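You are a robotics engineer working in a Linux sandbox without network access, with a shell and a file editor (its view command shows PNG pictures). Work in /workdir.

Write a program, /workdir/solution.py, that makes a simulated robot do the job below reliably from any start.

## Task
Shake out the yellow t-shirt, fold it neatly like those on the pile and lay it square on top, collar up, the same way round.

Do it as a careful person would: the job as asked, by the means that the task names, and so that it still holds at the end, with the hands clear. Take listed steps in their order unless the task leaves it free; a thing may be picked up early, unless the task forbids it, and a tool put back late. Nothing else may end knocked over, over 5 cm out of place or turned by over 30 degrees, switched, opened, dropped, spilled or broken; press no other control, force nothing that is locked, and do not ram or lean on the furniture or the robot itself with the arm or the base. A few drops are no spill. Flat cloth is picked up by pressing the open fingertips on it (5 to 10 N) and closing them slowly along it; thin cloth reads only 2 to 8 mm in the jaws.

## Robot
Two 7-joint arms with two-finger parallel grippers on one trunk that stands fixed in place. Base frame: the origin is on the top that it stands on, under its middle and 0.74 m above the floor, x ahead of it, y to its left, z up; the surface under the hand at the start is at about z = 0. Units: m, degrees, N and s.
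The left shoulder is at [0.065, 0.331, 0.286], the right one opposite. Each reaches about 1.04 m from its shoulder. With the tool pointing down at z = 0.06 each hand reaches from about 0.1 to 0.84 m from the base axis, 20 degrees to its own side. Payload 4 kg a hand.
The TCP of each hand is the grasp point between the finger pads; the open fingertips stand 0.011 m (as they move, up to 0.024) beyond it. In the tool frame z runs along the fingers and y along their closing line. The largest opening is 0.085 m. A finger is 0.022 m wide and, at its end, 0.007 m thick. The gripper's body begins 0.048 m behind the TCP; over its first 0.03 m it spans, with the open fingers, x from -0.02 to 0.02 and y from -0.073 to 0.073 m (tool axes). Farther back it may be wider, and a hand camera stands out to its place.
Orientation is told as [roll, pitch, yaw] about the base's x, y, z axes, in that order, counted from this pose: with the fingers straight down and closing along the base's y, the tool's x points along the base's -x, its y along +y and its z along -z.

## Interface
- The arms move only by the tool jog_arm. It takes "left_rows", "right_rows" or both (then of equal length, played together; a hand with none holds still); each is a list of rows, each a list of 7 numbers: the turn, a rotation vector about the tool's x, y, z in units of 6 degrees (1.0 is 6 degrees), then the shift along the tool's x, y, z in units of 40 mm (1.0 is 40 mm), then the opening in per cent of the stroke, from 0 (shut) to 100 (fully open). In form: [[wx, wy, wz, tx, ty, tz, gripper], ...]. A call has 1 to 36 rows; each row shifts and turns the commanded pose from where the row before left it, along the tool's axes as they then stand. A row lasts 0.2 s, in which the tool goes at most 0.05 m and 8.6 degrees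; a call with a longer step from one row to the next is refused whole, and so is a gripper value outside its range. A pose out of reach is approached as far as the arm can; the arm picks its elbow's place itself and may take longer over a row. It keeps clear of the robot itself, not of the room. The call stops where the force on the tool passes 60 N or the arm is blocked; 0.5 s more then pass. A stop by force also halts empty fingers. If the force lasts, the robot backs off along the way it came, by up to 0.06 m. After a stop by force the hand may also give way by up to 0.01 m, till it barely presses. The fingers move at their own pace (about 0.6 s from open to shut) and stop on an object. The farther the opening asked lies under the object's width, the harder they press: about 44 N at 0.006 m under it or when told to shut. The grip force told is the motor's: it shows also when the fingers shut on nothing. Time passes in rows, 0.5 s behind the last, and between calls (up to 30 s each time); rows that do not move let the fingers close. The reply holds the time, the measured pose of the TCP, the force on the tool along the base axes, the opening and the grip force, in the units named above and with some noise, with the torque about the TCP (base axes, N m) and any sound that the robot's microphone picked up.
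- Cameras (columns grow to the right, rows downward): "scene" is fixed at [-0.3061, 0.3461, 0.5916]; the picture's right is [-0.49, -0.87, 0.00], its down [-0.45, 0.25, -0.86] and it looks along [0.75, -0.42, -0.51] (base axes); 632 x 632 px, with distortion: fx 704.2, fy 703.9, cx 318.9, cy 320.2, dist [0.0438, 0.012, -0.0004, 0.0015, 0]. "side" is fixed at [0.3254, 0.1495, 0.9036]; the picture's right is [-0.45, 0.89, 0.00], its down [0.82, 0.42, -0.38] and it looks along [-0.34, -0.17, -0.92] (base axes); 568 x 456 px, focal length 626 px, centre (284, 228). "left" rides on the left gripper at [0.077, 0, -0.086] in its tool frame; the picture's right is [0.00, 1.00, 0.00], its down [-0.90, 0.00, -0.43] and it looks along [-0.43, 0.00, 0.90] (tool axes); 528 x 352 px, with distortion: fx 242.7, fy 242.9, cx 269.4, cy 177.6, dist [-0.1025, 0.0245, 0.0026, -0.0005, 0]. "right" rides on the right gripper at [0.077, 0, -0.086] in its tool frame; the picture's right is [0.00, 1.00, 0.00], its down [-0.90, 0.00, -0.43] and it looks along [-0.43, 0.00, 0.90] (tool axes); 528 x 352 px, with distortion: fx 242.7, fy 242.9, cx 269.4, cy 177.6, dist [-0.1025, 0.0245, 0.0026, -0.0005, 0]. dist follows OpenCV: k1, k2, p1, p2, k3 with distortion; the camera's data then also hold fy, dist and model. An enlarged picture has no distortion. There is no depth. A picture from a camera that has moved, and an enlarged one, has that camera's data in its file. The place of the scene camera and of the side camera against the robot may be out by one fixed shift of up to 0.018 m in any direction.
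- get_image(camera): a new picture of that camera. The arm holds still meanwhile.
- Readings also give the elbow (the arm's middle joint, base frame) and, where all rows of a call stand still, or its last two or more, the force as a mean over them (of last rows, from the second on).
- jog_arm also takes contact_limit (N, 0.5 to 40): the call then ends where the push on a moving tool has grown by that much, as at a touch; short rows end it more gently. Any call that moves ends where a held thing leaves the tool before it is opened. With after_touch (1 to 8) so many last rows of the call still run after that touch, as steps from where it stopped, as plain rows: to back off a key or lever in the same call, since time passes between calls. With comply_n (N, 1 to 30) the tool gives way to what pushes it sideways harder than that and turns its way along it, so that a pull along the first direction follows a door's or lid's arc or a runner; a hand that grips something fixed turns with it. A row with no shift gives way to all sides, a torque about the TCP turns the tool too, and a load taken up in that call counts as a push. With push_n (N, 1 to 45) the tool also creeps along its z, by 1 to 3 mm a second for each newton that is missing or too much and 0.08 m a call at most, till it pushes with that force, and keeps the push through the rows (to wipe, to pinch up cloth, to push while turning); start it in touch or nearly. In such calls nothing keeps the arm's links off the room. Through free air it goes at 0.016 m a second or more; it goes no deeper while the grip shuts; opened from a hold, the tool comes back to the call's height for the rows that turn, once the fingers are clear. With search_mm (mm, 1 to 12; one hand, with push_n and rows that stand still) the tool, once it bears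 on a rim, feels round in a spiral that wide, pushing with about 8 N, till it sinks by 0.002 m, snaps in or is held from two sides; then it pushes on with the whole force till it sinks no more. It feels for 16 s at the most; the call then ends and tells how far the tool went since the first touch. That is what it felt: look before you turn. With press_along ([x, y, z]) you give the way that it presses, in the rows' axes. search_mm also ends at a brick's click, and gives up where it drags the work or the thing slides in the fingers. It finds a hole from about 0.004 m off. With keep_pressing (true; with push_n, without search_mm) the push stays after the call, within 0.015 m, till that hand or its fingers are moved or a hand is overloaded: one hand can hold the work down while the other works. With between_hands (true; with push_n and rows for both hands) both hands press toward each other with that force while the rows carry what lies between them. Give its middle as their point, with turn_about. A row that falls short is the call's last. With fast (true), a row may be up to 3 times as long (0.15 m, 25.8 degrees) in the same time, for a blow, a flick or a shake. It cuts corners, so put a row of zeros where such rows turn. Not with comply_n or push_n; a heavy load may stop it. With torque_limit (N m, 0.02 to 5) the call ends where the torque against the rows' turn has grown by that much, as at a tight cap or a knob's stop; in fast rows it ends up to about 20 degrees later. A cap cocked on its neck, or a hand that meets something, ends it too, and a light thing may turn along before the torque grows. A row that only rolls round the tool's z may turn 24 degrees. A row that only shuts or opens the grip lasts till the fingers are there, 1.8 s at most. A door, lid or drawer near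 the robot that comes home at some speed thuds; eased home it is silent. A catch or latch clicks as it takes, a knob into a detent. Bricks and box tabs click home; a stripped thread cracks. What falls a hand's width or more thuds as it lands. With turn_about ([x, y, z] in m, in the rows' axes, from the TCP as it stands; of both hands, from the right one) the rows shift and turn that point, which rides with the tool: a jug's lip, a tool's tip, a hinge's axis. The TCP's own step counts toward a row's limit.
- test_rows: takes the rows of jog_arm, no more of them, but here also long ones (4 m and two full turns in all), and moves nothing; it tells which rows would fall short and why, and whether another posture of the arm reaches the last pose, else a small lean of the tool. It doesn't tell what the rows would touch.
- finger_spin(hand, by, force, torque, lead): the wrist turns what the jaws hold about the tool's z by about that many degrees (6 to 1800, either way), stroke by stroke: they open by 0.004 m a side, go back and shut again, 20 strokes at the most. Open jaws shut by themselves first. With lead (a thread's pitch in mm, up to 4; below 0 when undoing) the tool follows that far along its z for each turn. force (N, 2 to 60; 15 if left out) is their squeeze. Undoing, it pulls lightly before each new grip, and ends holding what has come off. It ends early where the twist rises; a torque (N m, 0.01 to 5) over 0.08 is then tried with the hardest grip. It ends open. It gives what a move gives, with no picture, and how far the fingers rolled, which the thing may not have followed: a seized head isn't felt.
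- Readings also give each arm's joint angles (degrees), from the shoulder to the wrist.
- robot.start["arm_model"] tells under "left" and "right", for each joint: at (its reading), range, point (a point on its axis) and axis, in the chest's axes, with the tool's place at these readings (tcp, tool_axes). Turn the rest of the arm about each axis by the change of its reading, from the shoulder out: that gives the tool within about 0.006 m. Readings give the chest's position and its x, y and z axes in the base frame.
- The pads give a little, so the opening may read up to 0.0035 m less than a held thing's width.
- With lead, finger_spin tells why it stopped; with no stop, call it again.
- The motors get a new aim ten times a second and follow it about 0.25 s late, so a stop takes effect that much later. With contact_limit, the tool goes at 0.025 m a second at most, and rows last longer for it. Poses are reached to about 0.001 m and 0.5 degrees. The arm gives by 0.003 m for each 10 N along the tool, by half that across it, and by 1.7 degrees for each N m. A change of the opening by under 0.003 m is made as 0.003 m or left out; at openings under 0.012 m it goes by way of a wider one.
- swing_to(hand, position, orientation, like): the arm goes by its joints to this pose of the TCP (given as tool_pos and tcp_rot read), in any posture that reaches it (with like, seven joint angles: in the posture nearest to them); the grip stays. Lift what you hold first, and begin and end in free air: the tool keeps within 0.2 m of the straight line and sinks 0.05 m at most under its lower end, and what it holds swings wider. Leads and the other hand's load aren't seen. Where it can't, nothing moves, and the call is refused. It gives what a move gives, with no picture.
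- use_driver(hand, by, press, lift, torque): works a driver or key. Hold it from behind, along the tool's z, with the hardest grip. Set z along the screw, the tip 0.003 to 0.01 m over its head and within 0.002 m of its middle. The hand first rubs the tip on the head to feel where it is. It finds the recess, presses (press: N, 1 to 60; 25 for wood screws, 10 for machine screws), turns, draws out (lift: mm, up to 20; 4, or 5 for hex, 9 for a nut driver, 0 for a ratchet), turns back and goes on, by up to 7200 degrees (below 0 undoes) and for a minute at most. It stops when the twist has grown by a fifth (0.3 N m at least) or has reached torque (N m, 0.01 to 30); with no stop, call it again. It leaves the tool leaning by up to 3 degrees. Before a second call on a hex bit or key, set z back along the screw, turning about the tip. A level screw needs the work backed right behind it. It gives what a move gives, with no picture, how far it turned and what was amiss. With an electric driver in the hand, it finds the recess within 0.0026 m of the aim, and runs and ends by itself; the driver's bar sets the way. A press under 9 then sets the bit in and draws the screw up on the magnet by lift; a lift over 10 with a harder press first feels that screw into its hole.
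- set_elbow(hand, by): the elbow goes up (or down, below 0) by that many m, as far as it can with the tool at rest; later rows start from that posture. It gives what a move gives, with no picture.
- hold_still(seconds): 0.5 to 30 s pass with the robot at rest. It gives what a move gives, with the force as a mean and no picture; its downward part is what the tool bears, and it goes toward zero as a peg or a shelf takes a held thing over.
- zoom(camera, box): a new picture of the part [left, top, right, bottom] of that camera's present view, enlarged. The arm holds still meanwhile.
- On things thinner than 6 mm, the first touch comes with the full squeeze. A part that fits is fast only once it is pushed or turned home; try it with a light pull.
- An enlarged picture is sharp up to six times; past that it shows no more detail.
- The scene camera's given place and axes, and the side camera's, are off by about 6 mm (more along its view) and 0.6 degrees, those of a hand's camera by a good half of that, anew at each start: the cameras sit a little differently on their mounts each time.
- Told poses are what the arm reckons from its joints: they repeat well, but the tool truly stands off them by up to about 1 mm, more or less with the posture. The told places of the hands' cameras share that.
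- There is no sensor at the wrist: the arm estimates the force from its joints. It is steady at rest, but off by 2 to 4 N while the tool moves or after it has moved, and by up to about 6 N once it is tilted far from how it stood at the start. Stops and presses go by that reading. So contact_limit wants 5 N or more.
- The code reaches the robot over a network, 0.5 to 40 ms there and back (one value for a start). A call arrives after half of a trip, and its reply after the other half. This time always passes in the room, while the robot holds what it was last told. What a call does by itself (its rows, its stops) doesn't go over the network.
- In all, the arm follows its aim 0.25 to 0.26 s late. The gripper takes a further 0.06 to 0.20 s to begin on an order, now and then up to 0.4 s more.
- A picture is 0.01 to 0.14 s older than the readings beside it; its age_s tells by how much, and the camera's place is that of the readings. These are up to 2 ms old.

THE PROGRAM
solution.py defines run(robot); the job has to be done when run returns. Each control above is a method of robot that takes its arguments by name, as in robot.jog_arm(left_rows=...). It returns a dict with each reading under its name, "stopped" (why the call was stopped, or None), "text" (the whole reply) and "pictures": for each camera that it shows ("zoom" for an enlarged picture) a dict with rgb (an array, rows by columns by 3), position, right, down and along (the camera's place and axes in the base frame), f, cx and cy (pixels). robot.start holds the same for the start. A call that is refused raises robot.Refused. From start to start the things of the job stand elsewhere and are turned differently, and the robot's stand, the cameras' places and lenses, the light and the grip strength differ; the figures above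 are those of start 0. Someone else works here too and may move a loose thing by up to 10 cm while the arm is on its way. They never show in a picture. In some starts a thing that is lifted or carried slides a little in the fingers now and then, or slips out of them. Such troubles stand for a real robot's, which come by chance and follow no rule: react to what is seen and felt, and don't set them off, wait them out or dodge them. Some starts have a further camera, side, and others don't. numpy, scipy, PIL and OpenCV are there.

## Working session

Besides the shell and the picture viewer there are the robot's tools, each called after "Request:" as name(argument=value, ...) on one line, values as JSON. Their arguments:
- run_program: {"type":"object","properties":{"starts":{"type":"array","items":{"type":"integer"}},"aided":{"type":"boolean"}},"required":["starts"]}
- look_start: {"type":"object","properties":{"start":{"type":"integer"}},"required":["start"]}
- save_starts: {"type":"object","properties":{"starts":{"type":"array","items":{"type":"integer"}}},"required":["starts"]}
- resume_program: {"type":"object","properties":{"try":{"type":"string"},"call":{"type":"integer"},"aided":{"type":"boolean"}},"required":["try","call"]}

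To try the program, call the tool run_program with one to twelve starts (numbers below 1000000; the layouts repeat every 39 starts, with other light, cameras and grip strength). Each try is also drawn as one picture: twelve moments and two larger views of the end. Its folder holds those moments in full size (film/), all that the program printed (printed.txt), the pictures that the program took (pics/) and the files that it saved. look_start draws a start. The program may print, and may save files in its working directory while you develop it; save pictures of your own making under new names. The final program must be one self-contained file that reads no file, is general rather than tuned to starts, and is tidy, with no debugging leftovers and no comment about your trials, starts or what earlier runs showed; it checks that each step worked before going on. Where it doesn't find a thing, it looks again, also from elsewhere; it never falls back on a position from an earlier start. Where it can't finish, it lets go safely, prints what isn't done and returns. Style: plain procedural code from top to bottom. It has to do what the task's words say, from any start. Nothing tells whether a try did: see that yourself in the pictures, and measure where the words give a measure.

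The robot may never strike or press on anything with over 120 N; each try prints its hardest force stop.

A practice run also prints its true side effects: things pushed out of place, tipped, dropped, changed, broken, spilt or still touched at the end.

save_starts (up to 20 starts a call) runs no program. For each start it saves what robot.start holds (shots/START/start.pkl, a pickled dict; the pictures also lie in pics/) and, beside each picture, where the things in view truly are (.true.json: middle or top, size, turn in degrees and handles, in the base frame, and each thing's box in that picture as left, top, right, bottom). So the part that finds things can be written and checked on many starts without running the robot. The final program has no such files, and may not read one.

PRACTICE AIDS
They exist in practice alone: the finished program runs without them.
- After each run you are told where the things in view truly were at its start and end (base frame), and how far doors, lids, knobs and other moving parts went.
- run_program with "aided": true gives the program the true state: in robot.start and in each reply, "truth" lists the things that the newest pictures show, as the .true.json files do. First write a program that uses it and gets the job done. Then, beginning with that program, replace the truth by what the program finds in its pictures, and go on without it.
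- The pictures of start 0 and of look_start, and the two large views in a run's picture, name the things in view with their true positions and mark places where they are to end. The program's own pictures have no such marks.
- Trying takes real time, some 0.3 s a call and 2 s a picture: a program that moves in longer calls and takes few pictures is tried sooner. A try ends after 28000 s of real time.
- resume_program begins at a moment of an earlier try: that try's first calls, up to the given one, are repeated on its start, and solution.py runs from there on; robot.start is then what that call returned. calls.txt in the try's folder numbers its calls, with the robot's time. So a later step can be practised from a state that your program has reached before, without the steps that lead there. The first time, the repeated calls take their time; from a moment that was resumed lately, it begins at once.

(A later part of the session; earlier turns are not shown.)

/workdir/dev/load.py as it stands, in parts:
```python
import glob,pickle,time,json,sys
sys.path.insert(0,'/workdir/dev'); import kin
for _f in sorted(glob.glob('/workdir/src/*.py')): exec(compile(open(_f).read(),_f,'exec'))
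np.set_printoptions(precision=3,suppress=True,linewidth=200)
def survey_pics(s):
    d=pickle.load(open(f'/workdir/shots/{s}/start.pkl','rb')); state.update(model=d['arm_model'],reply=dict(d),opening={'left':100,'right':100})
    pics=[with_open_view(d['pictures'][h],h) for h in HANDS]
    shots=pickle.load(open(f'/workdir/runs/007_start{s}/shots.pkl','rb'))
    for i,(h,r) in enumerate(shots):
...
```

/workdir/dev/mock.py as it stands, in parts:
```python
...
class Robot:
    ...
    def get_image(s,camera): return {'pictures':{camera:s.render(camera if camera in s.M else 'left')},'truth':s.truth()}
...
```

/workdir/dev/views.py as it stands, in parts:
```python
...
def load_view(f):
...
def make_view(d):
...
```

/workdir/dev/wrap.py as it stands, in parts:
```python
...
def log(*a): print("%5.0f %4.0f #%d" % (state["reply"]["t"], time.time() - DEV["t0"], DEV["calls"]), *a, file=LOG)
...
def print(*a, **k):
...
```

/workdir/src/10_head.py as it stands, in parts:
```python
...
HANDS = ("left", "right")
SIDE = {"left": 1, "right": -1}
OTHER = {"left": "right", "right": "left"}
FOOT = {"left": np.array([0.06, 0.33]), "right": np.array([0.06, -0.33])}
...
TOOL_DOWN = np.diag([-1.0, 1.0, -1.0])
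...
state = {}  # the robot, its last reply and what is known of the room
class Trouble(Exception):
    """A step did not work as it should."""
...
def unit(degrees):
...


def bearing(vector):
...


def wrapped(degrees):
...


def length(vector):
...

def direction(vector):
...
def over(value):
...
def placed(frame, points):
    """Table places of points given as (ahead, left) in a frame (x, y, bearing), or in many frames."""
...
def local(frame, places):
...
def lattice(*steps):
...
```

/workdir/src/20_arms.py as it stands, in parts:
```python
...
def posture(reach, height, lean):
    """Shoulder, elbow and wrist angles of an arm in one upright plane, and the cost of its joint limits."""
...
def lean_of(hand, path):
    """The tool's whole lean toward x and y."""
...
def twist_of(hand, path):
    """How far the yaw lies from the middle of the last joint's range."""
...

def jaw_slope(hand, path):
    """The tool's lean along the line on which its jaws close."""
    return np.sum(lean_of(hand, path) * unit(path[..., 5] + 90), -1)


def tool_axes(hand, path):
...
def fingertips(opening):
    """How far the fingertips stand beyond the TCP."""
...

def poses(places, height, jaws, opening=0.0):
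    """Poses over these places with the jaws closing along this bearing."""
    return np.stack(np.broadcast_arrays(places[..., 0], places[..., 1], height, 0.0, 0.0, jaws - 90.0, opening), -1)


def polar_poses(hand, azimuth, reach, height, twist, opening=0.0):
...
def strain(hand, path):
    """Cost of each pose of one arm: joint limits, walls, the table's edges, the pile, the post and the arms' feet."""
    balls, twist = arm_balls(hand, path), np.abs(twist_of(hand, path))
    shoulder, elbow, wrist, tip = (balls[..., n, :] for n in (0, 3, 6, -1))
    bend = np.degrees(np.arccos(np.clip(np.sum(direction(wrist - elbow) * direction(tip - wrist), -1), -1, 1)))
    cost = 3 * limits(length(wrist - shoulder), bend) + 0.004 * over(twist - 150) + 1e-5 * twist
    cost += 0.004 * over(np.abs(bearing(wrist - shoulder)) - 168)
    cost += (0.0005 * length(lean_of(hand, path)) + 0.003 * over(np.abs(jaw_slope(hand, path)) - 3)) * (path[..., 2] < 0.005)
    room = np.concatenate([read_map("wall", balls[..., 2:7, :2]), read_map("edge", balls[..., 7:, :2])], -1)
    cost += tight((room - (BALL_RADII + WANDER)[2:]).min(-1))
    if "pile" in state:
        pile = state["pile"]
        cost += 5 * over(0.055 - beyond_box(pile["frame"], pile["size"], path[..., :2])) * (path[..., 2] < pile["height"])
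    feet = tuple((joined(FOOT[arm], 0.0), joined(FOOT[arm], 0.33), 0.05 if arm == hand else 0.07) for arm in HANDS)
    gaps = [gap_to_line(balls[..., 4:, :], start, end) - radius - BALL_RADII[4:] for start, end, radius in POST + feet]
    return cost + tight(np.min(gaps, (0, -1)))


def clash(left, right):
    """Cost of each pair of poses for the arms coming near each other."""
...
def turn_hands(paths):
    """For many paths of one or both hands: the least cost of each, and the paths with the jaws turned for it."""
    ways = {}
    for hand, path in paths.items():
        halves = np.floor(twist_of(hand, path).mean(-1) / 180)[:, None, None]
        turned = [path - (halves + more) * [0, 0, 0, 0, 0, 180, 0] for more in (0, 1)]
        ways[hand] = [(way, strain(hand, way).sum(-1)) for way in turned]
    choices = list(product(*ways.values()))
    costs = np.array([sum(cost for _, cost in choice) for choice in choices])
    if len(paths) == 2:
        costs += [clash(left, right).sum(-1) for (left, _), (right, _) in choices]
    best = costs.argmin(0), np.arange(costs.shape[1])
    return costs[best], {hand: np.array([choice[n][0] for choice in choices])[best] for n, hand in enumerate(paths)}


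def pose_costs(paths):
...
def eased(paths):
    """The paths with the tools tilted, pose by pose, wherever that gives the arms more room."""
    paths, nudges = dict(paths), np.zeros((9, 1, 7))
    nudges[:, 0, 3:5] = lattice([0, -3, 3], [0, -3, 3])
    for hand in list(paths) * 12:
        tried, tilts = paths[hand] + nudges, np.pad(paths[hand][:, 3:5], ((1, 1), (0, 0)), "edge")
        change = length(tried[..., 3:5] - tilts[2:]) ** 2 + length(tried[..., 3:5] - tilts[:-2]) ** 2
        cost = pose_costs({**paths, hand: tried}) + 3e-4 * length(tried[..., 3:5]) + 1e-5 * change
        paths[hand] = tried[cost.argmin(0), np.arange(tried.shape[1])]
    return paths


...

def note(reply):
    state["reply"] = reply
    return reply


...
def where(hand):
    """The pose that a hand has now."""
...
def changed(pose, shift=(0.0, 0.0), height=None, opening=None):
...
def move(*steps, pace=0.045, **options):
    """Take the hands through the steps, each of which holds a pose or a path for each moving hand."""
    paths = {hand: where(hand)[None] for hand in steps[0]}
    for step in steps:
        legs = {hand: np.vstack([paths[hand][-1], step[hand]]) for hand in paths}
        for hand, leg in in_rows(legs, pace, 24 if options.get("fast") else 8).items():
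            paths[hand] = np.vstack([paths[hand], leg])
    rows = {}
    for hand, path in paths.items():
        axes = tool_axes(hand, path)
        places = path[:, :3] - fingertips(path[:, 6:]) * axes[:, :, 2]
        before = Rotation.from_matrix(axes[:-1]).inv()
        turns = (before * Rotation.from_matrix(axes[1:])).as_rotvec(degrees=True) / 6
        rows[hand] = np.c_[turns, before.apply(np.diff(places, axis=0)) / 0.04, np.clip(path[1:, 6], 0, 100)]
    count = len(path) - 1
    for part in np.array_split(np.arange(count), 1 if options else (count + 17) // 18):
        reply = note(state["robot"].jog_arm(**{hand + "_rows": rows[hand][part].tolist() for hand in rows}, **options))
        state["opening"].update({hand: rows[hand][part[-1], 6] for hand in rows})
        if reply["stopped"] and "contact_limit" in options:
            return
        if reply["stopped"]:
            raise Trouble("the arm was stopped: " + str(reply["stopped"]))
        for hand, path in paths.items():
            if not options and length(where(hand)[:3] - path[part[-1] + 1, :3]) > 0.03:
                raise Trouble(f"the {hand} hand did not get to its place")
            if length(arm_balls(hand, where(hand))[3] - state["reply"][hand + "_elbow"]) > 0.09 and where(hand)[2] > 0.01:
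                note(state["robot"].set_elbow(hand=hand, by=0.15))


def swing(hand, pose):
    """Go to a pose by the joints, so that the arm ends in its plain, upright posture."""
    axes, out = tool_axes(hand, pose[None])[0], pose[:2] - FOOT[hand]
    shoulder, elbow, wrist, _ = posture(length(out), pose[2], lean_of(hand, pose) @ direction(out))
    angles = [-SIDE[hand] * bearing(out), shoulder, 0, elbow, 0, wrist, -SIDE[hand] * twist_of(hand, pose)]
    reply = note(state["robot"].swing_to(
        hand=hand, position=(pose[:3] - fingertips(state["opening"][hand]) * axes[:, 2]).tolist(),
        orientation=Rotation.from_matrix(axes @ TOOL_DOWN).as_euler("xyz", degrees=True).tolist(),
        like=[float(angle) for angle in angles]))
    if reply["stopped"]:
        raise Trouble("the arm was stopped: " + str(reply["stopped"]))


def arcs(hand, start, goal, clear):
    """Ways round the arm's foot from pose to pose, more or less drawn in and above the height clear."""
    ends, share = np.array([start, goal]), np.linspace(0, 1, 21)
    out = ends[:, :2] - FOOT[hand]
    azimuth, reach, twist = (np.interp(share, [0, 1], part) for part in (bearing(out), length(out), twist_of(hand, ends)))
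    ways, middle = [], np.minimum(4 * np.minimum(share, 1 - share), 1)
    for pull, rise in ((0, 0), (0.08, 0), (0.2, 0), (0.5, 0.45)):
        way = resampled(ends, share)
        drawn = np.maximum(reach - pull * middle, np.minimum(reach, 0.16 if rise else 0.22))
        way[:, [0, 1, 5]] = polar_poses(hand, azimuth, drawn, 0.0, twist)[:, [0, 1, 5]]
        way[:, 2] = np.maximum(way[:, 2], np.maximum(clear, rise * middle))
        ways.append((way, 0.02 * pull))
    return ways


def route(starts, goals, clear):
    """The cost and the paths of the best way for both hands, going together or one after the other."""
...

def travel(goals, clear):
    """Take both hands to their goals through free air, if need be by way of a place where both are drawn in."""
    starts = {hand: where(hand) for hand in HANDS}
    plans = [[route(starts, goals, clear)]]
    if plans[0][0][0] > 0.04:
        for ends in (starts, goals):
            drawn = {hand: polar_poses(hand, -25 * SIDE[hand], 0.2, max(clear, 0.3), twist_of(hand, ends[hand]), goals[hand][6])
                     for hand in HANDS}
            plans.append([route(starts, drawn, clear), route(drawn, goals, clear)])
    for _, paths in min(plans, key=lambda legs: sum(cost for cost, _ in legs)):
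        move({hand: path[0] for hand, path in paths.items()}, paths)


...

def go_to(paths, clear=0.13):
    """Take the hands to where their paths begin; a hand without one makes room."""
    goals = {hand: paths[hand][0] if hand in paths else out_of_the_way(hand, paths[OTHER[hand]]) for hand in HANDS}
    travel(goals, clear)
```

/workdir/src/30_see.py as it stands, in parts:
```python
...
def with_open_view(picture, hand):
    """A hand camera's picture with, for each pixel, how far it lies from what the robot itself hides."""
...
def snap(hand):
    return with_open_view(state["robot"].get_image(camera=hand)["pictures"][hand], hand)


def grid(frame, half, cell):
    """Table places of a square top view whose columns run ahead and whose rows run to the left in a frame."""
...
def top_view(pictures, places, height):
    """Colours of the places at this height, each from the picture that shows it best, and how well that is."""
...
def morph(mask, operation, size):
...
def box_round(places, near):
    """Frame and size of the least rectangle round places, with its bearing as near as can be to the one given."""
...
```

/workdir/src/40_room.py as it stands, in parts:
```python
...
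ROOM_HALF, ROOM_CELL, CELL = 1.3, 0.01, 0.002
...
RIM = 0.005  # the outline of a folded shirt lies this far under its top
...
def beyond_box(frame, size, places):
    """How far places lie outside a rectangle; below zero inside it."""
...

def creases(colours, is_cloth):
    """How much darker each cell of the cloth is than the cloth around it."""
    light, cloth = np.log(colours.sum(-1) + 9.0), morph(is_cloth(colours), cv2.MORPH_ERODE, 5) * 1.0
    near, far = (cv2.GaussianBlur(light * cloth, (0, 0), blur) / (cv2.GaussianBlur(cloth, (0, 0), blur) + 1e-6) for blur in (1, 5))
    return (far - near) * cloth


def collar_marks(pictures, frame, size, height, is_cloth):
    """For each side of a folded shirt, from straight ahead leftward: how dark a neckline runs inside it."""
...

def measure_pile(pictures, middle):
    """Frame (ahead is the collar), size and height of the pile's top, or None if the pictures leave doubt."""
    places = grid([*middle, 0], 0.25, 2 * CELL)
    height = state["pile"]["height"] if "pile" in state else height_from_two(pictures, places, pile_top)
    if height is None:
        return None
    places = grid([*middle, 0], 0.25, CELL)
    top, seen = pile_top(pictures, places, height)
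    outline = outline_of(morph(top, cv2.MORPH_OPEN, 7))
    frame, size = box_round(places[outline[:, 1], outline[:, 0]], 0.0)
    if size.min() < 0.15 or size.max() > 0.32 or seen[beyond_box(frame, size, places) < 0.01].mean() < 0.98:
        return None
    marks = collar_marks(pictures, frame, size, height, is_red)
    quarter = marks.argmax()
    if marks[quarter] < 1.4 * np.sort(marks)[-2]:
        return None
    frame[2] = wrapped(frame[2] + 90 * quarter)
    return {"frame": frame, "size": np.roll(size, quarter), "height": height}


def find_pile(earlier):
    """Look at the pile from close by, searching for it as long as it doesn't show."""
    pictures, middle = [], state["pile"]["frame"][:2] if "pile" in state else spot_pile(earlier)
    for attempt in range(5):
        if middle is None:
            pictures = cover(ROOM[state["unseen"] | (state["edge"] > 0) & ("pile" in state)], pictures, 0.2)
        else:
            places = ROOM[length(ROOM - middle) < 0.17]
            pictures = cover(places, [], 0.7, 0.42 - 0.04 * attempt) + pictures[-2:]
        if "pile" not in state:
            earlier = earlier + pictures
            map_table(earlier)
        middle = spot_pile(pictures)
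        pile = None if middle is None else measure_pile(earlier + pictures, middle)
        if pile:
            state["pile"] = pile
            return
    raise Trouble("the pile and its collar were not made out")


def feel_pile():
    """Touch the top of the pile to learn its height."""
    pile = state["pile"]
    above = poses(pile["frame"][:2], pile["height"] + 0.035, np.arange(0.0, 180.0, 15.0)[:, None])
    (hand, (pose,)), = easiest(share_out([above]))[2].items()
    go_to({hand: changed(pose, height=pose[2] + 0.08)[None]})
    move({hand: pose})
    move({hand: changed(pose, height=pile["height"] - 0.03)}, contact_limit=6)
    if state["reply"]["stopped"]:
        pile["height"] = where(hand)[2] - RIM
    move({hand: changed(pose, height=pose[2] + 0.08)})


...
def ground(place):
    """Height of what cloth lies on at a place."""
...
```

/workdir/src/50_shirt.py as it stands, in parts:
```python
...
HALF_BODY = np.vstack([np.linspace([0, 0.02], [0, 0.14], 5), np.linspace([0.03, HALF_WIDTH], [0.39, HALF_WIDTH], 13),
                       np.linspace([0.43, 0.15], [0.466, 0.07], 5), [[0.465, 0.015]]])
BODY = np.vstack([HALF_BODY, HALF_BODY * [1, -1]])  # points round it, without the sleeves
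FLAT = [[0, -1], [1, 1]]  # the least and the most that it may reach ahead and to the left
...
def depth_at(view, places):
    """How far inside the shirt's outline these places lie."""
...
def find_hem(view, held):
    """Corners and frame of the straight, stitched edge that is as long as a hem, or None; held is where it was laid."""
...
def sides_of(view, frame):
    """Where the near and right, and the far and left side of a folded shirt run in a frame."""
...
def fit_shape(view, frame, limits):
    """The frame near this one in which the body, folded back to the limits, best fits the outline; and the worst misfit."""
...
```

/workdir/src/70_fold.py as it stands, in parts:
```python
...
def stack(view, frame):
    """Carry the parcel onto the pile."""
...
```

```bash
cd /workdir; cp -r src old/src_013; python3 - <<'E'
import re
def sub(path, old, new, count=1):
    s=open(path).read(); assert old in s, (path, old); open(path,'w').write(s.replace(old,new,count))
A='src/20_arms.py'
sub(A,'''def jaw_slope(hand, path):
    """The tool's lean along the line on which its jaws close."""
    return np.sum(lean_of(hand, path) * unit(path[..., 5] + 90), -1)
''','''def along_jaws(path, lean):
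    """The part of a lean that would lift one finger off the table, for the poses that touch it."""
    jaws = unit(path[..., 5] + 90)
    return np.sum(lean * jaws, -1, keepdims=True) * jaws * (path[..., 2:3] < 0.002)


def levelled(hand, path):
    """The path with the arm's own lean taken out of the slope between the fingertips."""
    return path - np.insert(np.zeros(path.shape[:-1] + (5,)), [3, 3], along_jaws(path, lean_of(hand, path) - path[..., 3:5]), -1)
''')
sub(A,'''def poses(places, height, jaws, opening=0.0):
    """Poses over these places with the jaws closing along this bearing."""
    return np.stack(np.broadcast_arrays(places[..., 0], places[..., 1], height, 0.0, 0.0, jaws - 90.0, opening), -1)
''','''def poses(places, height, jaws, opening=0.0, slope=0.0):
    """Poses over these places with the jaws closing along this bearing and the fingers tilted toward it by slope."""
    tilt = np.asarray(slope)[..., None] * unit(jaws)
    return np.stack(np.broadcast_arrays(places[..., 0], places[..., 1], height, tilt[..., 0], tilt[..., 1], jaws - 90.0, opening), -1)
''')
sub(A,'''    cost += (0.0005 * length(lean_of(hand, path)) + 0.003 * over(np.abs(jaw_slope(hand, path)) - 3)) * (path[..., 2] < 0.005)
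''','''    cost += 0.0005 * length(lean_of(hand, path)) * (path[..., 2] < 0.002)
''')
sub(A,'''        turned = [path - (halves + more) * [0, 0, 0, 0, 0, 180, 0] for more in (0, 1)]''',
'''        turned = [levelled(hand, path) - (halves + more) * [0, 0, 0, 0, 0, 180, 0] for more in (0, 1)]''')
sub(A,'''    paths, nudges = dict(paths), np.zeros((9, 1, 7))
    nudges[:, 0, 3:5] = lattice([0, -3, 3], [0, -3, 3])
    for hand in list(paths) * 12:
        tried, tilts = paths[hand] + nudges, np.pad(paths[hand][:, 3:5], ((1, 1), (0, 0)), "edge")
        change = length(tried[..., 3:5] - tilts[2:]) ** 2 + length(tried[..., 3:5] - tilts[:-2]) ** 2
        cost = pose_costs({**paths, hand: tried}) + 3e-4 * length(tried[..., 3:5]) + 1e-5 * change
        paths[hand] = tried[cost.argmin(0), np.arange(tried.shape[1])]
    return paths
''','''    first, paths, nudges = paths, dict(paths), lattice([0, -3, 3], [0, -3, 3])[:, None]
    for hand in list(paths) * 12:
        tried, tilts = np.array([paths[hand]] * 9), np.pad(paths[hand][:, 3:5], ((1, 1), (0, 0)), "edge")
        tried[..., 3:5] += nudges - along_jaws(paths[hand], nudges)
        change = length(tried[..., 3:5] - tilts[2:]) ** 2 + length(tried[..., 3:5] - tilts[:-2]) ** 2
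        cost = pose_costs({**paths, hand: tried}) + 3e-4 * length(tried - first[hand]) + 1e-5 * change
        paths[hand] = tried[cost.argmin(0), np.arange(tried.shape[1])]
    return paths
''')
sub(A,'''def note(reply):
    state["reply"] = reply
    return reply
''','''def command(name, **arguments):
    """Give the robot an order and keep its reply; only a touch that was asked for may stop it."""
    try:
        state["reply"] = getattr(state["robot"], name)(**arguments)
    except state["robot"].Refused as refusal:
        raise Trouble(f"the robot refused: {refusal}")
    if state["reply"]["stopped"] and "contact_limit" not in arguments:
        raise Trouble(f"the arm was stopped: {state['reply']['stopped']}")
''')
s=open(A).read()
a=s.index('    count = len(path) - 1\n'); b=s.index('def arcs(')
s=s[:a]+'''    count = len(path) - 1
    for part in np.array_split(np.arange(count), 1 if options else (count + 17) // 18):
        state["opening"].update({hand: rows[hand][part[-1], 6] for hand in rows})
        command("jog_arm", **{hand + "_rows": rows[hand][part].tolist() for hand in rows}, **options)
        for hand, path in {} if options else paths.items():
            keep_on_course(hand, path[part[-1] + 1])


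def keep_on_course(hand, goal):
    """Check that a hand has got to its goal; in free air, set right an arm that has twisted or fallen short."""
    angles = np.abs(wrapped(np.array(state["reply"][hand + "_joint angles"])))
    if goal[2] > ground(goal[:2]) + 0.09 and (max(angles[2], angles[4] / 3) > 15 or length(where(hand)[:3] - goal[:3]) > 0.01):
        try:
            swing(hand, goal)
        except Trouble:
            if state["reply"]["stopped"]:
                raise
    if length(where(hand)[:3] - goal[:3]) > 0.03:
        raise Trouble(f"the {hand} hand did not get to its place")


def swing(hand, pose):
    """Go to a pose by the joints, so that the arm ends in its plain, upright posture."""
    axes, out = tool_axes(hand, pose[None])[0], pose[:2] - FOOT[hand]
    shoulder, elbow, wrist, _ = posture(length(out), pose[2], lean_of(hand, pose) @ direction(out))
    angles = [-SIDE[hand] * bearing(out), shoulder, 0, elbow, 0, wrist, -SIDE[hand] * twist_of(hand, pose)]
    command("swing_to", hand=hand, position=(pose[:3] - fingertips(state["opening"][hand]) * axes[:, 2]).tolist(),
            orientation=Rotation.from_matrix(axes @ TOOL_DOWN).as_euler("xyz", degrees=True).tolist(),
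            like=[float(angle) for angle in angles])


'''+s[b:]
a=s.index('def travel('); b=s.index('def go_to(')
s=s[:a]+'''def rests(hand, twist, opening):
    """Poses all round an arm's foot at which it may wait."""
    azimuth, reach, height = lattice(np.arange(-165, 166, 15), [0.2, 0.3, 0.42], [0.25, 0.33, 0.42]).T
    return polar_poses(hand, azimuth, reach, height, np.clip(twist, -140, 140), opening)


def drawn_in(hand, pose, clear):
    """A pose near the arm's foot, with the twist and the opening of the one given."""
    waits = rests(hand, twist_of(hand, pose), pose[6])
    return waits[np.argmin(strain(hand, waits) + 0.3 * length(waits[:, :2] - FOOT[hand] - [0.1, 0]) + over(clear - waits[:, 2]))]


def travel(goals, clear):
    """Take both hands to their goals through free air, if need be by way of a place where both are drawn in."""
    starts = {hand: where(hand) for hand in HANDS}
    cost, paths = route(starts, goals, clear)
    plans = [(cost, [paths])]
    for ends in (starts, goals) if cost > 0.04 else ():
        drawn = {hand: drawn_in(hand, changed(ends[hand], opening=goals[hand][6]), clear) for hand in HANDS}
        costs, legs = zip(route(starts, drawn, clear), route(drawn, goals, clear))
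        plans.append((sum(costs) + over(pose_costs(drawn) - max(pose_costs(starts), pose_costs(goals))), legs))
    for paths in min(plans, key=lambda plan: plan[0])[1]:
        move({hand: path[0] for hand, path in paths.items()}, paths)


def out_of_the_way(hand, path):
    """Where a hand best waits while the other one follows a path."""
    now = where(hand)
    waits = np.vstack([rests(hand, twist_of(hand, now), now[6]), changed(now, height=max(now[2], 0.25))])
    pair = {hand: waits[:, None], OTHER[hand]: path[None]}
    near = over(0.3 - length(waits[:, None, :2] - path[:, :2]).min(-1))
    cost = strain(hand, waits) + clash(pair["left"], pair["right"]).max(-1) + 0.2 * near
    return waits[np.argmin(cost + 0.02 * length(waits[:, :3] - now[:3]))]


'''+s[b:]
open(A,'w').write(s)

R='src/40_room.py'
s=open(R).read()
a=s.index('def creases('); b=s.index('def measure_pile(')
s=s[:a]+'''def creases(colours, is_cloth, near, far):
    """How much darker each cell of the cloth, blurred over near cells, is than the cloth over far cells around it."""
    light, cloth = np.log(colours.sum(-1) + 9.0), morph(is_cloth(colours), cv2.MORPH_ERODE, 7) * 1.0
    near, far = (cv2.GaussianBlur(light * cloth, (0, 0), blur) / (cv2.GaussianBlur(cloth, (0, 0), blur) + 1e-6) for blur in (near, far))
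    return (far - near) * cloth


def collar_mark(pictures, frame, reach, height, is_cloth):
    """How dark a neckline runs inside the end of a folded shirt that lies this far ahead in the frame."""
    dark = np.clip(creases(top_view(pictures, grid(frame, 0.16, CELL), height)[0], is_cloth, 1.5, 3), -0.04, 0.04)
    middles = lattice(reach + np.arange(-0.03, 0.012, CELL), np.arange(-0.014, 0.015, CELL))
    necklines = (middles[:, None] - 0.05 * unit(np.linspace(-60, 60, 40)) + 0.16) / CELL
    return map_coordinates(dark, [necklines[..., 1], necklines[..., 0]], order=1).mean(-1).max()


'''+s[b:]
a=s.index('    marks = collar_marks('); b=s.index('def find_pile(')
s=s[:a]+'''    ends = [np.r_[frame[:2], wrapped(frame[2] + 90 * size.argmax() + turn)] for turn in (0, 180)]
    marks = [collar_mark(pictures, end, size.max() / 2, height, is_red) for end in ends]
    if np.ptp(size) < 0.008 or max(marks) < 1.3 * min(marks):
        return None
    return {"frame": ends[np.argmax(marks)], "size": np.sort(size)[::-1], "height": height}


'''+s[b:]
s=s.replace('''    move({hand: changed(pose, height=pile["height"] - 0.03)}, contact_limit=6)''','''    move({hand: changed(pose, height=0.015)}, contact_limit=6)''')
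s=s.replace('''    pile = state["pile"]
    return pile["height"] + RIM + 0.003 if beyond_box(pile["frame"], pile["size"], place) < 0.02 else 0.0''','''    pile = state.get("pile")
    return pile["height"] + RIM + 0.003 if pile and beyond_box(pile["frame"], pile["size"], place) < 0.02 else 0.0''')
open(R,'w').write(s)
sub('src/30_see.py','''    return with_open_view(state["robot"].get_image(camera=hand)["pictures"][hand], hand)''','''    return with_open_view(state["robot"].get_image(camera=hand)["pictures"][hand], hand)''')
E
cat dev/mock.py
```

```text
# kinematic mock with a crude renderer and scripted cloth: catches crashes and reach errors without the simulator
import sys,os,pickle,json,time,numpy as np,cv2
sys.path.insert(0,'/workdir/dev'); import kin
from scipy.spatial.transform import Rotation as Rot
PILES={3:(-0.16,-0.23,-45),9:(-0.16,-0.5,-45),27:(-0.28,-0.04,-90),23:(0.97,0.047,90),30:(0.87,0.047,90),28:(0.613,-0.335,45)}
SHAPE=np.array([[0,.17],[.27,.17],[.28,.22],[.365,.265],[.43,.16],[.468,.05],[.468,-.05],[.43,-.16],[.365,-.265],[.28,-.22],[.27,-.17],[0,-.17]])
class Robot:
    class Refused(Exception): pass
    def __init__(s,st,g):
        s.G=g; s.start=pickle.load(open(f'/workdir/shots/{st}/start.pkl','rb')); s.M=s.start['arm_model']; s.t=0; s.awake=0
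        T={t['name']:t for c in ('left','right','scene') for t in json.load(open(f'/workdir/shots/{st}/pics/000_{c}.true.json'))['things']}
        r=T.get('folded red t-shirt'); s.P=np.array(PILES.get(st) or (*r['centre'][:2],r['yaw']+90),float)
        c=np.array(T['yellow t-shirt']['centre'][:2]); s.poly=c+0.1*g['unit'](np.arange(0,360,30)); s.own=np.tile(c,(4,1)); s.neck=c; s.z=0.02
        s.q={h:np.array(s.start[h+'_joint angles']) for h in s.M}; s.g={h:0.085 for h in s.M}
        s.c={h:kin.fk(s.M[h],s.q[h])[:2] for h in s.M}; s.rays={}; s.cam={h:s.start['pictures'][h] for h in s.M}
        s.start=dict(s.rep(),arm_model=s.M,pictures={h:s.render(h) for h in s.M})
    def render(s,h):
        G=s.G; p=dict(s.cam[h]); c,R=s.c[h]; a=np.arctan2(.43,.9); C=np.array([[0,1,0],[-np.cos(a),0,-np.sin(a)],[-np.sin(a),0,np.cos(a)]])@R.T
        p.update(position=c+R@[0.077,0,-0.086],right=C[0],down=C[1],along=C[2])
        if h not in s.rays:
            uv=np.float32(np.indices((352,528))[::-1].reshape(2,-1).T); K=np.array([[p['f'],0,p['cx']],[0,p['fy'],p['cy']],[0,0,1]])
            s.rays[h]=np.c_[cv2.undistortPoints(uv[:,None],K,np.array(p['dist']))[:,0],np.ones(len(uv))]
        d=s.rays[h]@C; d[:,2]=np.minimum(d[:,2],-1e-3)
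        hit=lambda z:p['position'][:2]+d[:,:2]*((z-p['position'][2])/d[:,2])[:,None]
        L=G['local'](s.P,hit(0)); im=np.tile(np.uint8([110,65,35]),(len(d),1)); im[L[:,0]>0.4]=(150,130,105)
        im[(L[:,0]<0.386)&(L[:,0]>-0.44)&(L[:,1]<0.99)&(L[:,1]>-0.31)]=(80,100,125)
        L=G['local'](s.P,hit(0.055)); m=(np.abs(L[:,0])<0.114)&(np.abs(L[:,1])<0.102); im[m]=(150,60,50); im[m&(np.abs(np.hypot(L[:,0]-0.105,L[:,1])-0.055)<0.003)]=(135,54,45)
        M=cv2.fillPoly(np.zeros((1300,1300),np.uint8),[np.int32((s.poly+1.3)/0.002)],1); k=np.clip((hit(s.z)+1.3)/0.002,0,1299).astype(int); im[M[k[:,1],k[:,0]]>0]=(190,135,35)
        p['rgb']=im.reshape(352,528,3); return p
    def truth(s): return [dict(name='yellow t-shirt',own_corners=np.c_[s.own,np.zeros(4)].round(3).tolist(),neck=[*s.neck.round(3),0],lies_open=0,top_z=0)]
    def rep(s):
        r={'t':round(s.t,1),'text':'','stopped':None,'chest position':[0,0,0.2858],'truth':s.truth()}
        for h in s.M:
            p,R,pts,_=kin.fk(s.M[h],s.q[h]); r[h+'_tool_pos']=p.tolist(); r[h+'_tcp_rot']=Rot.from_matrix(R@kin.R0).as_euler('xyz',degrees=True).tolist()
            r[h+'_joint angles']=s.q[h].tolist(); r[h+'_grip_width']=max(s.g[h],0.004); r[h+'_elbow']=pts[3].tolist(); r[h+'_wrist_force']=0; r[h+'_grip_force']=0
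        return r
    def jog_arm(s,left_rows=None,right_rows=None,fast=False,**kw):
        R_={h:r for h,r in (('left',left_rows),('right',right_rows)) if r is not None}; n=len(next(iter(R_.values()))); assert 1<=n<=36 and all(len(r)==n for r in R_.values()); stop=None; said=set()
        if 'contact_limit' in kw: n=1; stop='touch'; R_={h:[[*((0.3 if len(R_)==2 else 1)*np.array(r[0][:6])),r[0][6]]] for h,r in R_.items()}
        for i in range(n):
            for h,rows in R_.items():
                p,R=s.c[h]; w=np.array(rows[i]); k=3 if fast else 1
                assert np.linalg.norm(w[:3])*6<=8.6*k and np.linalg.norm(w[3:6])*0.04<=0.05*k and 0<=w[6]<=100,w
                p=p+R@w[3:6]*0.04; R=R@Rot.from_rotvec(w[:3]*6,degrees=True).as_matrix(); q=s.q[h].copy(); q[[2,4]]*=0.85
                s.q[h],e=kin.ik(s.M[h],q,p,R); s.g[h]=w[6]*0.00085; s.c[h]=(p,R)
                if e>0.004 and h not in said: print('MOCK short',s.t,h,p.round(2),s.q[h].round()); said.add(h)
            G=s.G; A={}
            for h in s.M:
                p,R,pts,_=kin.fk(s.M[h],s.q[h]); A[h]=np.vstack([np.linspace(pts[1],pts[3],5),np.linspace(pts[3],pts[5],4),np.linspace(pts[5],p-0.08*R[:,2],4),p+R@[0.07,0,-0.086],p+R@[0.06,0,-0.17]])
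                wall=0.40-G['local'](s.P,A[h][3:,:2])[:,0].max()-0.045; post=G['gap_to_line'](A[h],np.array([-0.035,0,0.1]),np.array([-0.15,0,0.85])).min()-0.07
                if min(wall,post)<0.015 and 'w' not in said: print('MOCK wall/post',s.t,h,round(wall,3),round(post,3),p.round(2)); said.add('w')
            gap=np.linalg.norm(A['left'][:,None]-A['right'],axis=-1).min()-0.095
            if gap<0.02 and 'a' not in said: print('MOCK arms',s.t,round(gap,3),s.c['left'][0].round(2),s.c['right'][0].round(2)); said.add('a')
        if 'push_n' in kw:
            for h in R_:
                p,R=s.c[h]; p=p-[0,0,0.009]; s.c[h]=(p,R); s.q[h]=kin.ik(s.M[h],s.q[h],p,R)[0]
        s.t+=0.5+0.2*n
        if min(s.g.values())==0: s.awake+=0.5+0.2*n
        return dict(s.rep(),stopped=stop)
    def swing_to(s,hand,position,orientation,like):
        R=Rot.from_euler('xyz',orientation,degrees=True).as_matrix()@kin.R0
        s.q[hand],e=kin.ik(s.M[hand],like,np.array(position),R); s.c[hand]=(np.array(position),R); s.t+=5
        if e>0.004 or np.abs(s.q[hand]-like).max()>15: print('MOCK swing',hand,position,e,s.q[hand].round(),np.round(like))
        return s.rep()
    def get_image(s,camera): return {'pictures':{camera:s.render(camera if camera in s.M else 'left')},'truth':s.truth()}
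    def zoom(s,camera,box): p=s.render(camera); return {'pictures':{'zoom':p}}
    def hold_still(s,seconds): return s.rep()
    def set_elbow(s,hand,by): print('MOCK elbow',s.t,hand); return s.rep()
def script(g,R):
    placed,st=g['placed'],g['state']; rel=g['release']; S={'n':0,'hem':None,'front':False}
    def release(hands,onward,*a,**k):
        import inspect; names=[f.function for f in inspect.stack()]; P=np.array([g['where'](h)[:2] for h in hands]); fr=np.r_[P.mean(0),g['bearing'](-np.array(onward))]; R.z=0.004
        if 'lay_in_line' in names:
            R.poly=placed(fr,[[-.02,0],[.2,.06],[.48,0],[.2,-.06]]); S['hem']=None
        elif 'lay_by_tips' in names:
            R.poly=placed(fr,[[-.01,.25],[.06,.17],[.32,.17],[.32,-.17],[.06,-.17],[-.01,-.25]]); S['hem']=(placed(fr,[[.32,-.17],[.32,.17]]),np.r_[placed(fr,[[.32,0]])[0],fr[2]+180])
        elif 'lay_by_hem' in names:
            S['f']=fr=np.r_[placed(fr,[[-0.03,0]])[0],fr[2]]; R.poly=placed(fr,SHAPE); S['hem']=(placed(fr,[[0,.17],[0,-.17]]),fr); S['n']=0
        elif 'fold_over' in names:
            L=g['local'](S['f'],R.poly); S['n']+=1; mid=g['local'](S['f'],P.mean(0)+np.array(onward)*-9)
            if S['n']<3: L[:,1]=np.minimum(L[:,1],.103) if mid[1]>0 else np.maximum(L[:,1],-.103)
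            else: L[:,0]=np.maximum(L[:,0],.23)
            R.poly=placed(S['f'],L)
        else:
            R.poly=placed(fr,[[-.04,.1],[.19,.1],[.19,-.1],[-.04,-.1]]); R.z=0.075; S['front']=True; print('placed',len(hands),'hands',g['local'](R.P,R.poly).round(3).tolist())
        rel(hands,onward,*a,**k)
    g['release']=release; g['find_hem']=lambda v,h:S['hem']; g['shows_front']=lambda v:S['front']
if __name__=='__main__':
  src=open('/workdir/solution.py').read()
  for st in map(int,sys.argv[1:]):
    os.makedirs(f'/tmp/mock_start{st}',exist_ok=True); os.chdir(f'/tmp/mock_start{st}'); t=time.time(); print('== start',st)
    g={}; exec(compile(src,'/workdir/solution.py','exec'),g); R=Robot(st,g); script(g,R); g['run'](R); print('sim time',round(R.t),'holding',round(R.awake),'real',round(time.time()-t))
```

```bash
cd /workdir; cat > dev/t10.py <<'E'
exec(open("dev/views.py").read().split("if __name__")[0])
R=[]
for s,v in ((2,7),(4,5),(4,6),(10,7),(10,8),(24,13),(30,6),(11,5)):
    d=load_view("runs/013_start%d/view%02d.pkl"%(s,v)); view=make_view(d); h=find_hem(view,d["keep"]["laid"][:2])
    f,m=fit_shape(view,h[1],FLAT); r=depth_at(view,placed(f,BODY)); R.append(r); o=local(f,view["outline"])
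    t=d["truth"]["yellow t-shirt"]
    print(s,v,"%.3f"%m,np.abs(r*(np.abs(BODY[:,1])<0.17)).argmax(),"reach",o[:,1].max().round(3),o[:,1].min().round(3),o[:,0].max().round(3),local(f,np.array(t["own_corners"])[:,:2]).ravel(),local(f,np.array(t["neck"][:2])))
R=np.array(R).reshape(-1,len(HALF_BODY)); print(np.c_[HALF_BODY,np.median(R,0),R.std(0)])
E
python3 dev/t10.py
```

```text
2 7 0.012 22 reach 0.213 -0.219 0.472 [-0.008 -0.168  0.01   0.167  0.359  0.163  0.352 -0.191] [ 0.458 -0.014]
4 5 0.011 42 reach 0.266 -0.213 0.476 [-0.006 -0.176 -0.008  0.173  0.377  0.259  0.383 -0.157] [ 0.465 -0.012]
4 6 0.011 42 reach 0.267 -0.21 0.476 [-0.005 -0.176 -0.011  0.173  0.373  0.263  0.384 -0.153] [ 0.464 -0.008]
10 7 0.015 42 reach 0.208 -0.204 0.487 [ 0.01  -0.165  0.006  0.167  0.405  0.146  0.398 -0.166] [ 0.479 -0.002]
10 8 0.011 22 reach 0.2 -0.217 0.475 [ 0.007 -0.173 -0.001  0.161  0.396  0.139  0.391 -0.172] [ 0.471 -0.007]
24 13 0.014 18 reach 0.206 -0.216 0.484 [ 0.002 -0.182  0.014  0.155  0.402  0.149  0.401 -0.182] [ 0.473 -0.004]
30 6 0.012 28 reach 0.213 -0.207 0.479 [ 0.001 -0.177  0.001  0.176  0.388  0.158  0.383 -0.157] [ 0.476 -0.002]
11 5 0.014 42 reach 0.208 -0.218 0.478 [ 0.025 -0.162  0.006  0.151  0.396  0.141  0.403 -0.178] [ 0.47 -0.01]
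[[0.    0.02  0.005 0.004]
 [0.    0.05  0.005 0.004]
 [0.    0.08  0.006 0.004]
 [0.    0.11  0.005 0.004]
 [0.    0.14  0.005 0.005]
 [0.03  0.17  0.006 0.003]
 [0.06  0.17  0.005 0.003]
 [0.09  0.17  0.005 0.004]
 [0.12  0.17  0.004 0.003]
 [0.15  0.17  0.004 0.003]
 [0.18  0.17  0.006 0.003]
 [0.21  0.17  0.005 0.003]
 [0.24  0.17  0.005 0.003]
 [0.27  0.17  0.006 0.003]
 [0.3   0.17  0.015 0.006]
 [0.33  0.17  0.025 0.01 ]
 [0.36  0.17  0.033 0.011]
 [0.39  0.17  0.032 0.004]
 [0.43  0.15  0.005 0.007]
 [0.439 0.13  0.005 0.007]
 [0.448 0.11  0.005 0.006]
 [0.457 0.09  0.004 0.006]
 [0.466 0.07  0.004 0.006]
 [0.465 0.015 0.003 0.005]]
```

```bash
cd /workdir; cat > dev/t11.py <<'E'
exec(open("dev/views.py").read().split("if __name__")[0])
for s,v in ((2,10),(2,11),(4,9),(10,11),(24,16),(30,9),(30,10)):
    d=load_view("runs/013_start%d/view%02d.pkl"%(s,v)); view=make_view(d); t=d["truth"]["yellow t-shirt"]
    c=np.array(t["corners"])[:,:2]; f,size=box_round(view["outline"],0); sd=sides_of(view,f)
    print(s,v,"edges",length(c-np.roll(c,1,0)),"box",size,"sides",sd[1]-sd[0],{k:x for k,x in t.items() if k not in ("name","corners","own_corners","box")})
print(d["truth"]["folded red t-shirt"])
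E
python3 dev/t11.py
```

```text
2 10 edges [0.205 0.194 0.224 0.186] box [0.209 0.236] sides [0.194 0.221] {'centre': [0.331, 0.175, 0.013], 'top_z': 0.043, 'lies_open': 0.26, 'neck': [0.347, 0.289, 0.002]}
2 11 edges [0.189 0.225 0.194 0.218] box [0.24  0.212] sides [0.232 0.198] {'centre': [0.293, -0.374, 0.077], 'top_z': 0.106, 'lies_open': 0.26, 'neck': [0.392, -0.349, 0.076]}
4 9 edges [0.207 0.225 0.204 0.224] box [0.213 0.235] sides [0.208 0.224] {'centre': [0.295, 0.037, 0.011], 'top_z': 0.042, 'lies_open': 0.29, 'neck': [0.235, -0.066, 0.002]}
10 11 edges [0.172 0.227 0.21  0.242] box [0.222 0.243] sides [0.214 0.229] {'centre': [0.306, -0.023, 0.012], 'top_z': 0.038, 'lies_open': 0.28, 'neck': [0.24, -0.12, 0.002]}
24 16 edges [0.196 0.217 0.202 0.23 ] box [0.222 0.244] sides [0.215 0.23 ] {'centre': [0.317, -0.034, 0.013], 'top_z': 0.048, 'lies_open': 0.28, 'neck': [0.24, -0.122, 0.002]}
30 9 edges [0.221 0.202 0.227 0.203] box [0.211 0.245] sides [0.207 0.231] {'centre': [0.361, -0.069, 0.012], 'top_z': 0.035, 'lies_open': 0.28, 'neck': [0.297, -0.175, 0.002]}
30 10 edges [0.196 0.221 0.187 0.218] box [0.213 0.248] sides [0.206 0.221] {'centre': [0.832, 0.06, 0.075], 'top_z': 0.105, 'lies_open': 0.26, 'neck': [0.827, 0.148, 0.073]}
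{'name': 'folded red t-shirt', 'centre': [0.823, 0.045, 0.052], 'size': [0.215, 0.244, 0.021], 'yaw': -1.0, 'tilt': 0, 'foot_top_z': [0.041, 0.062]}
```

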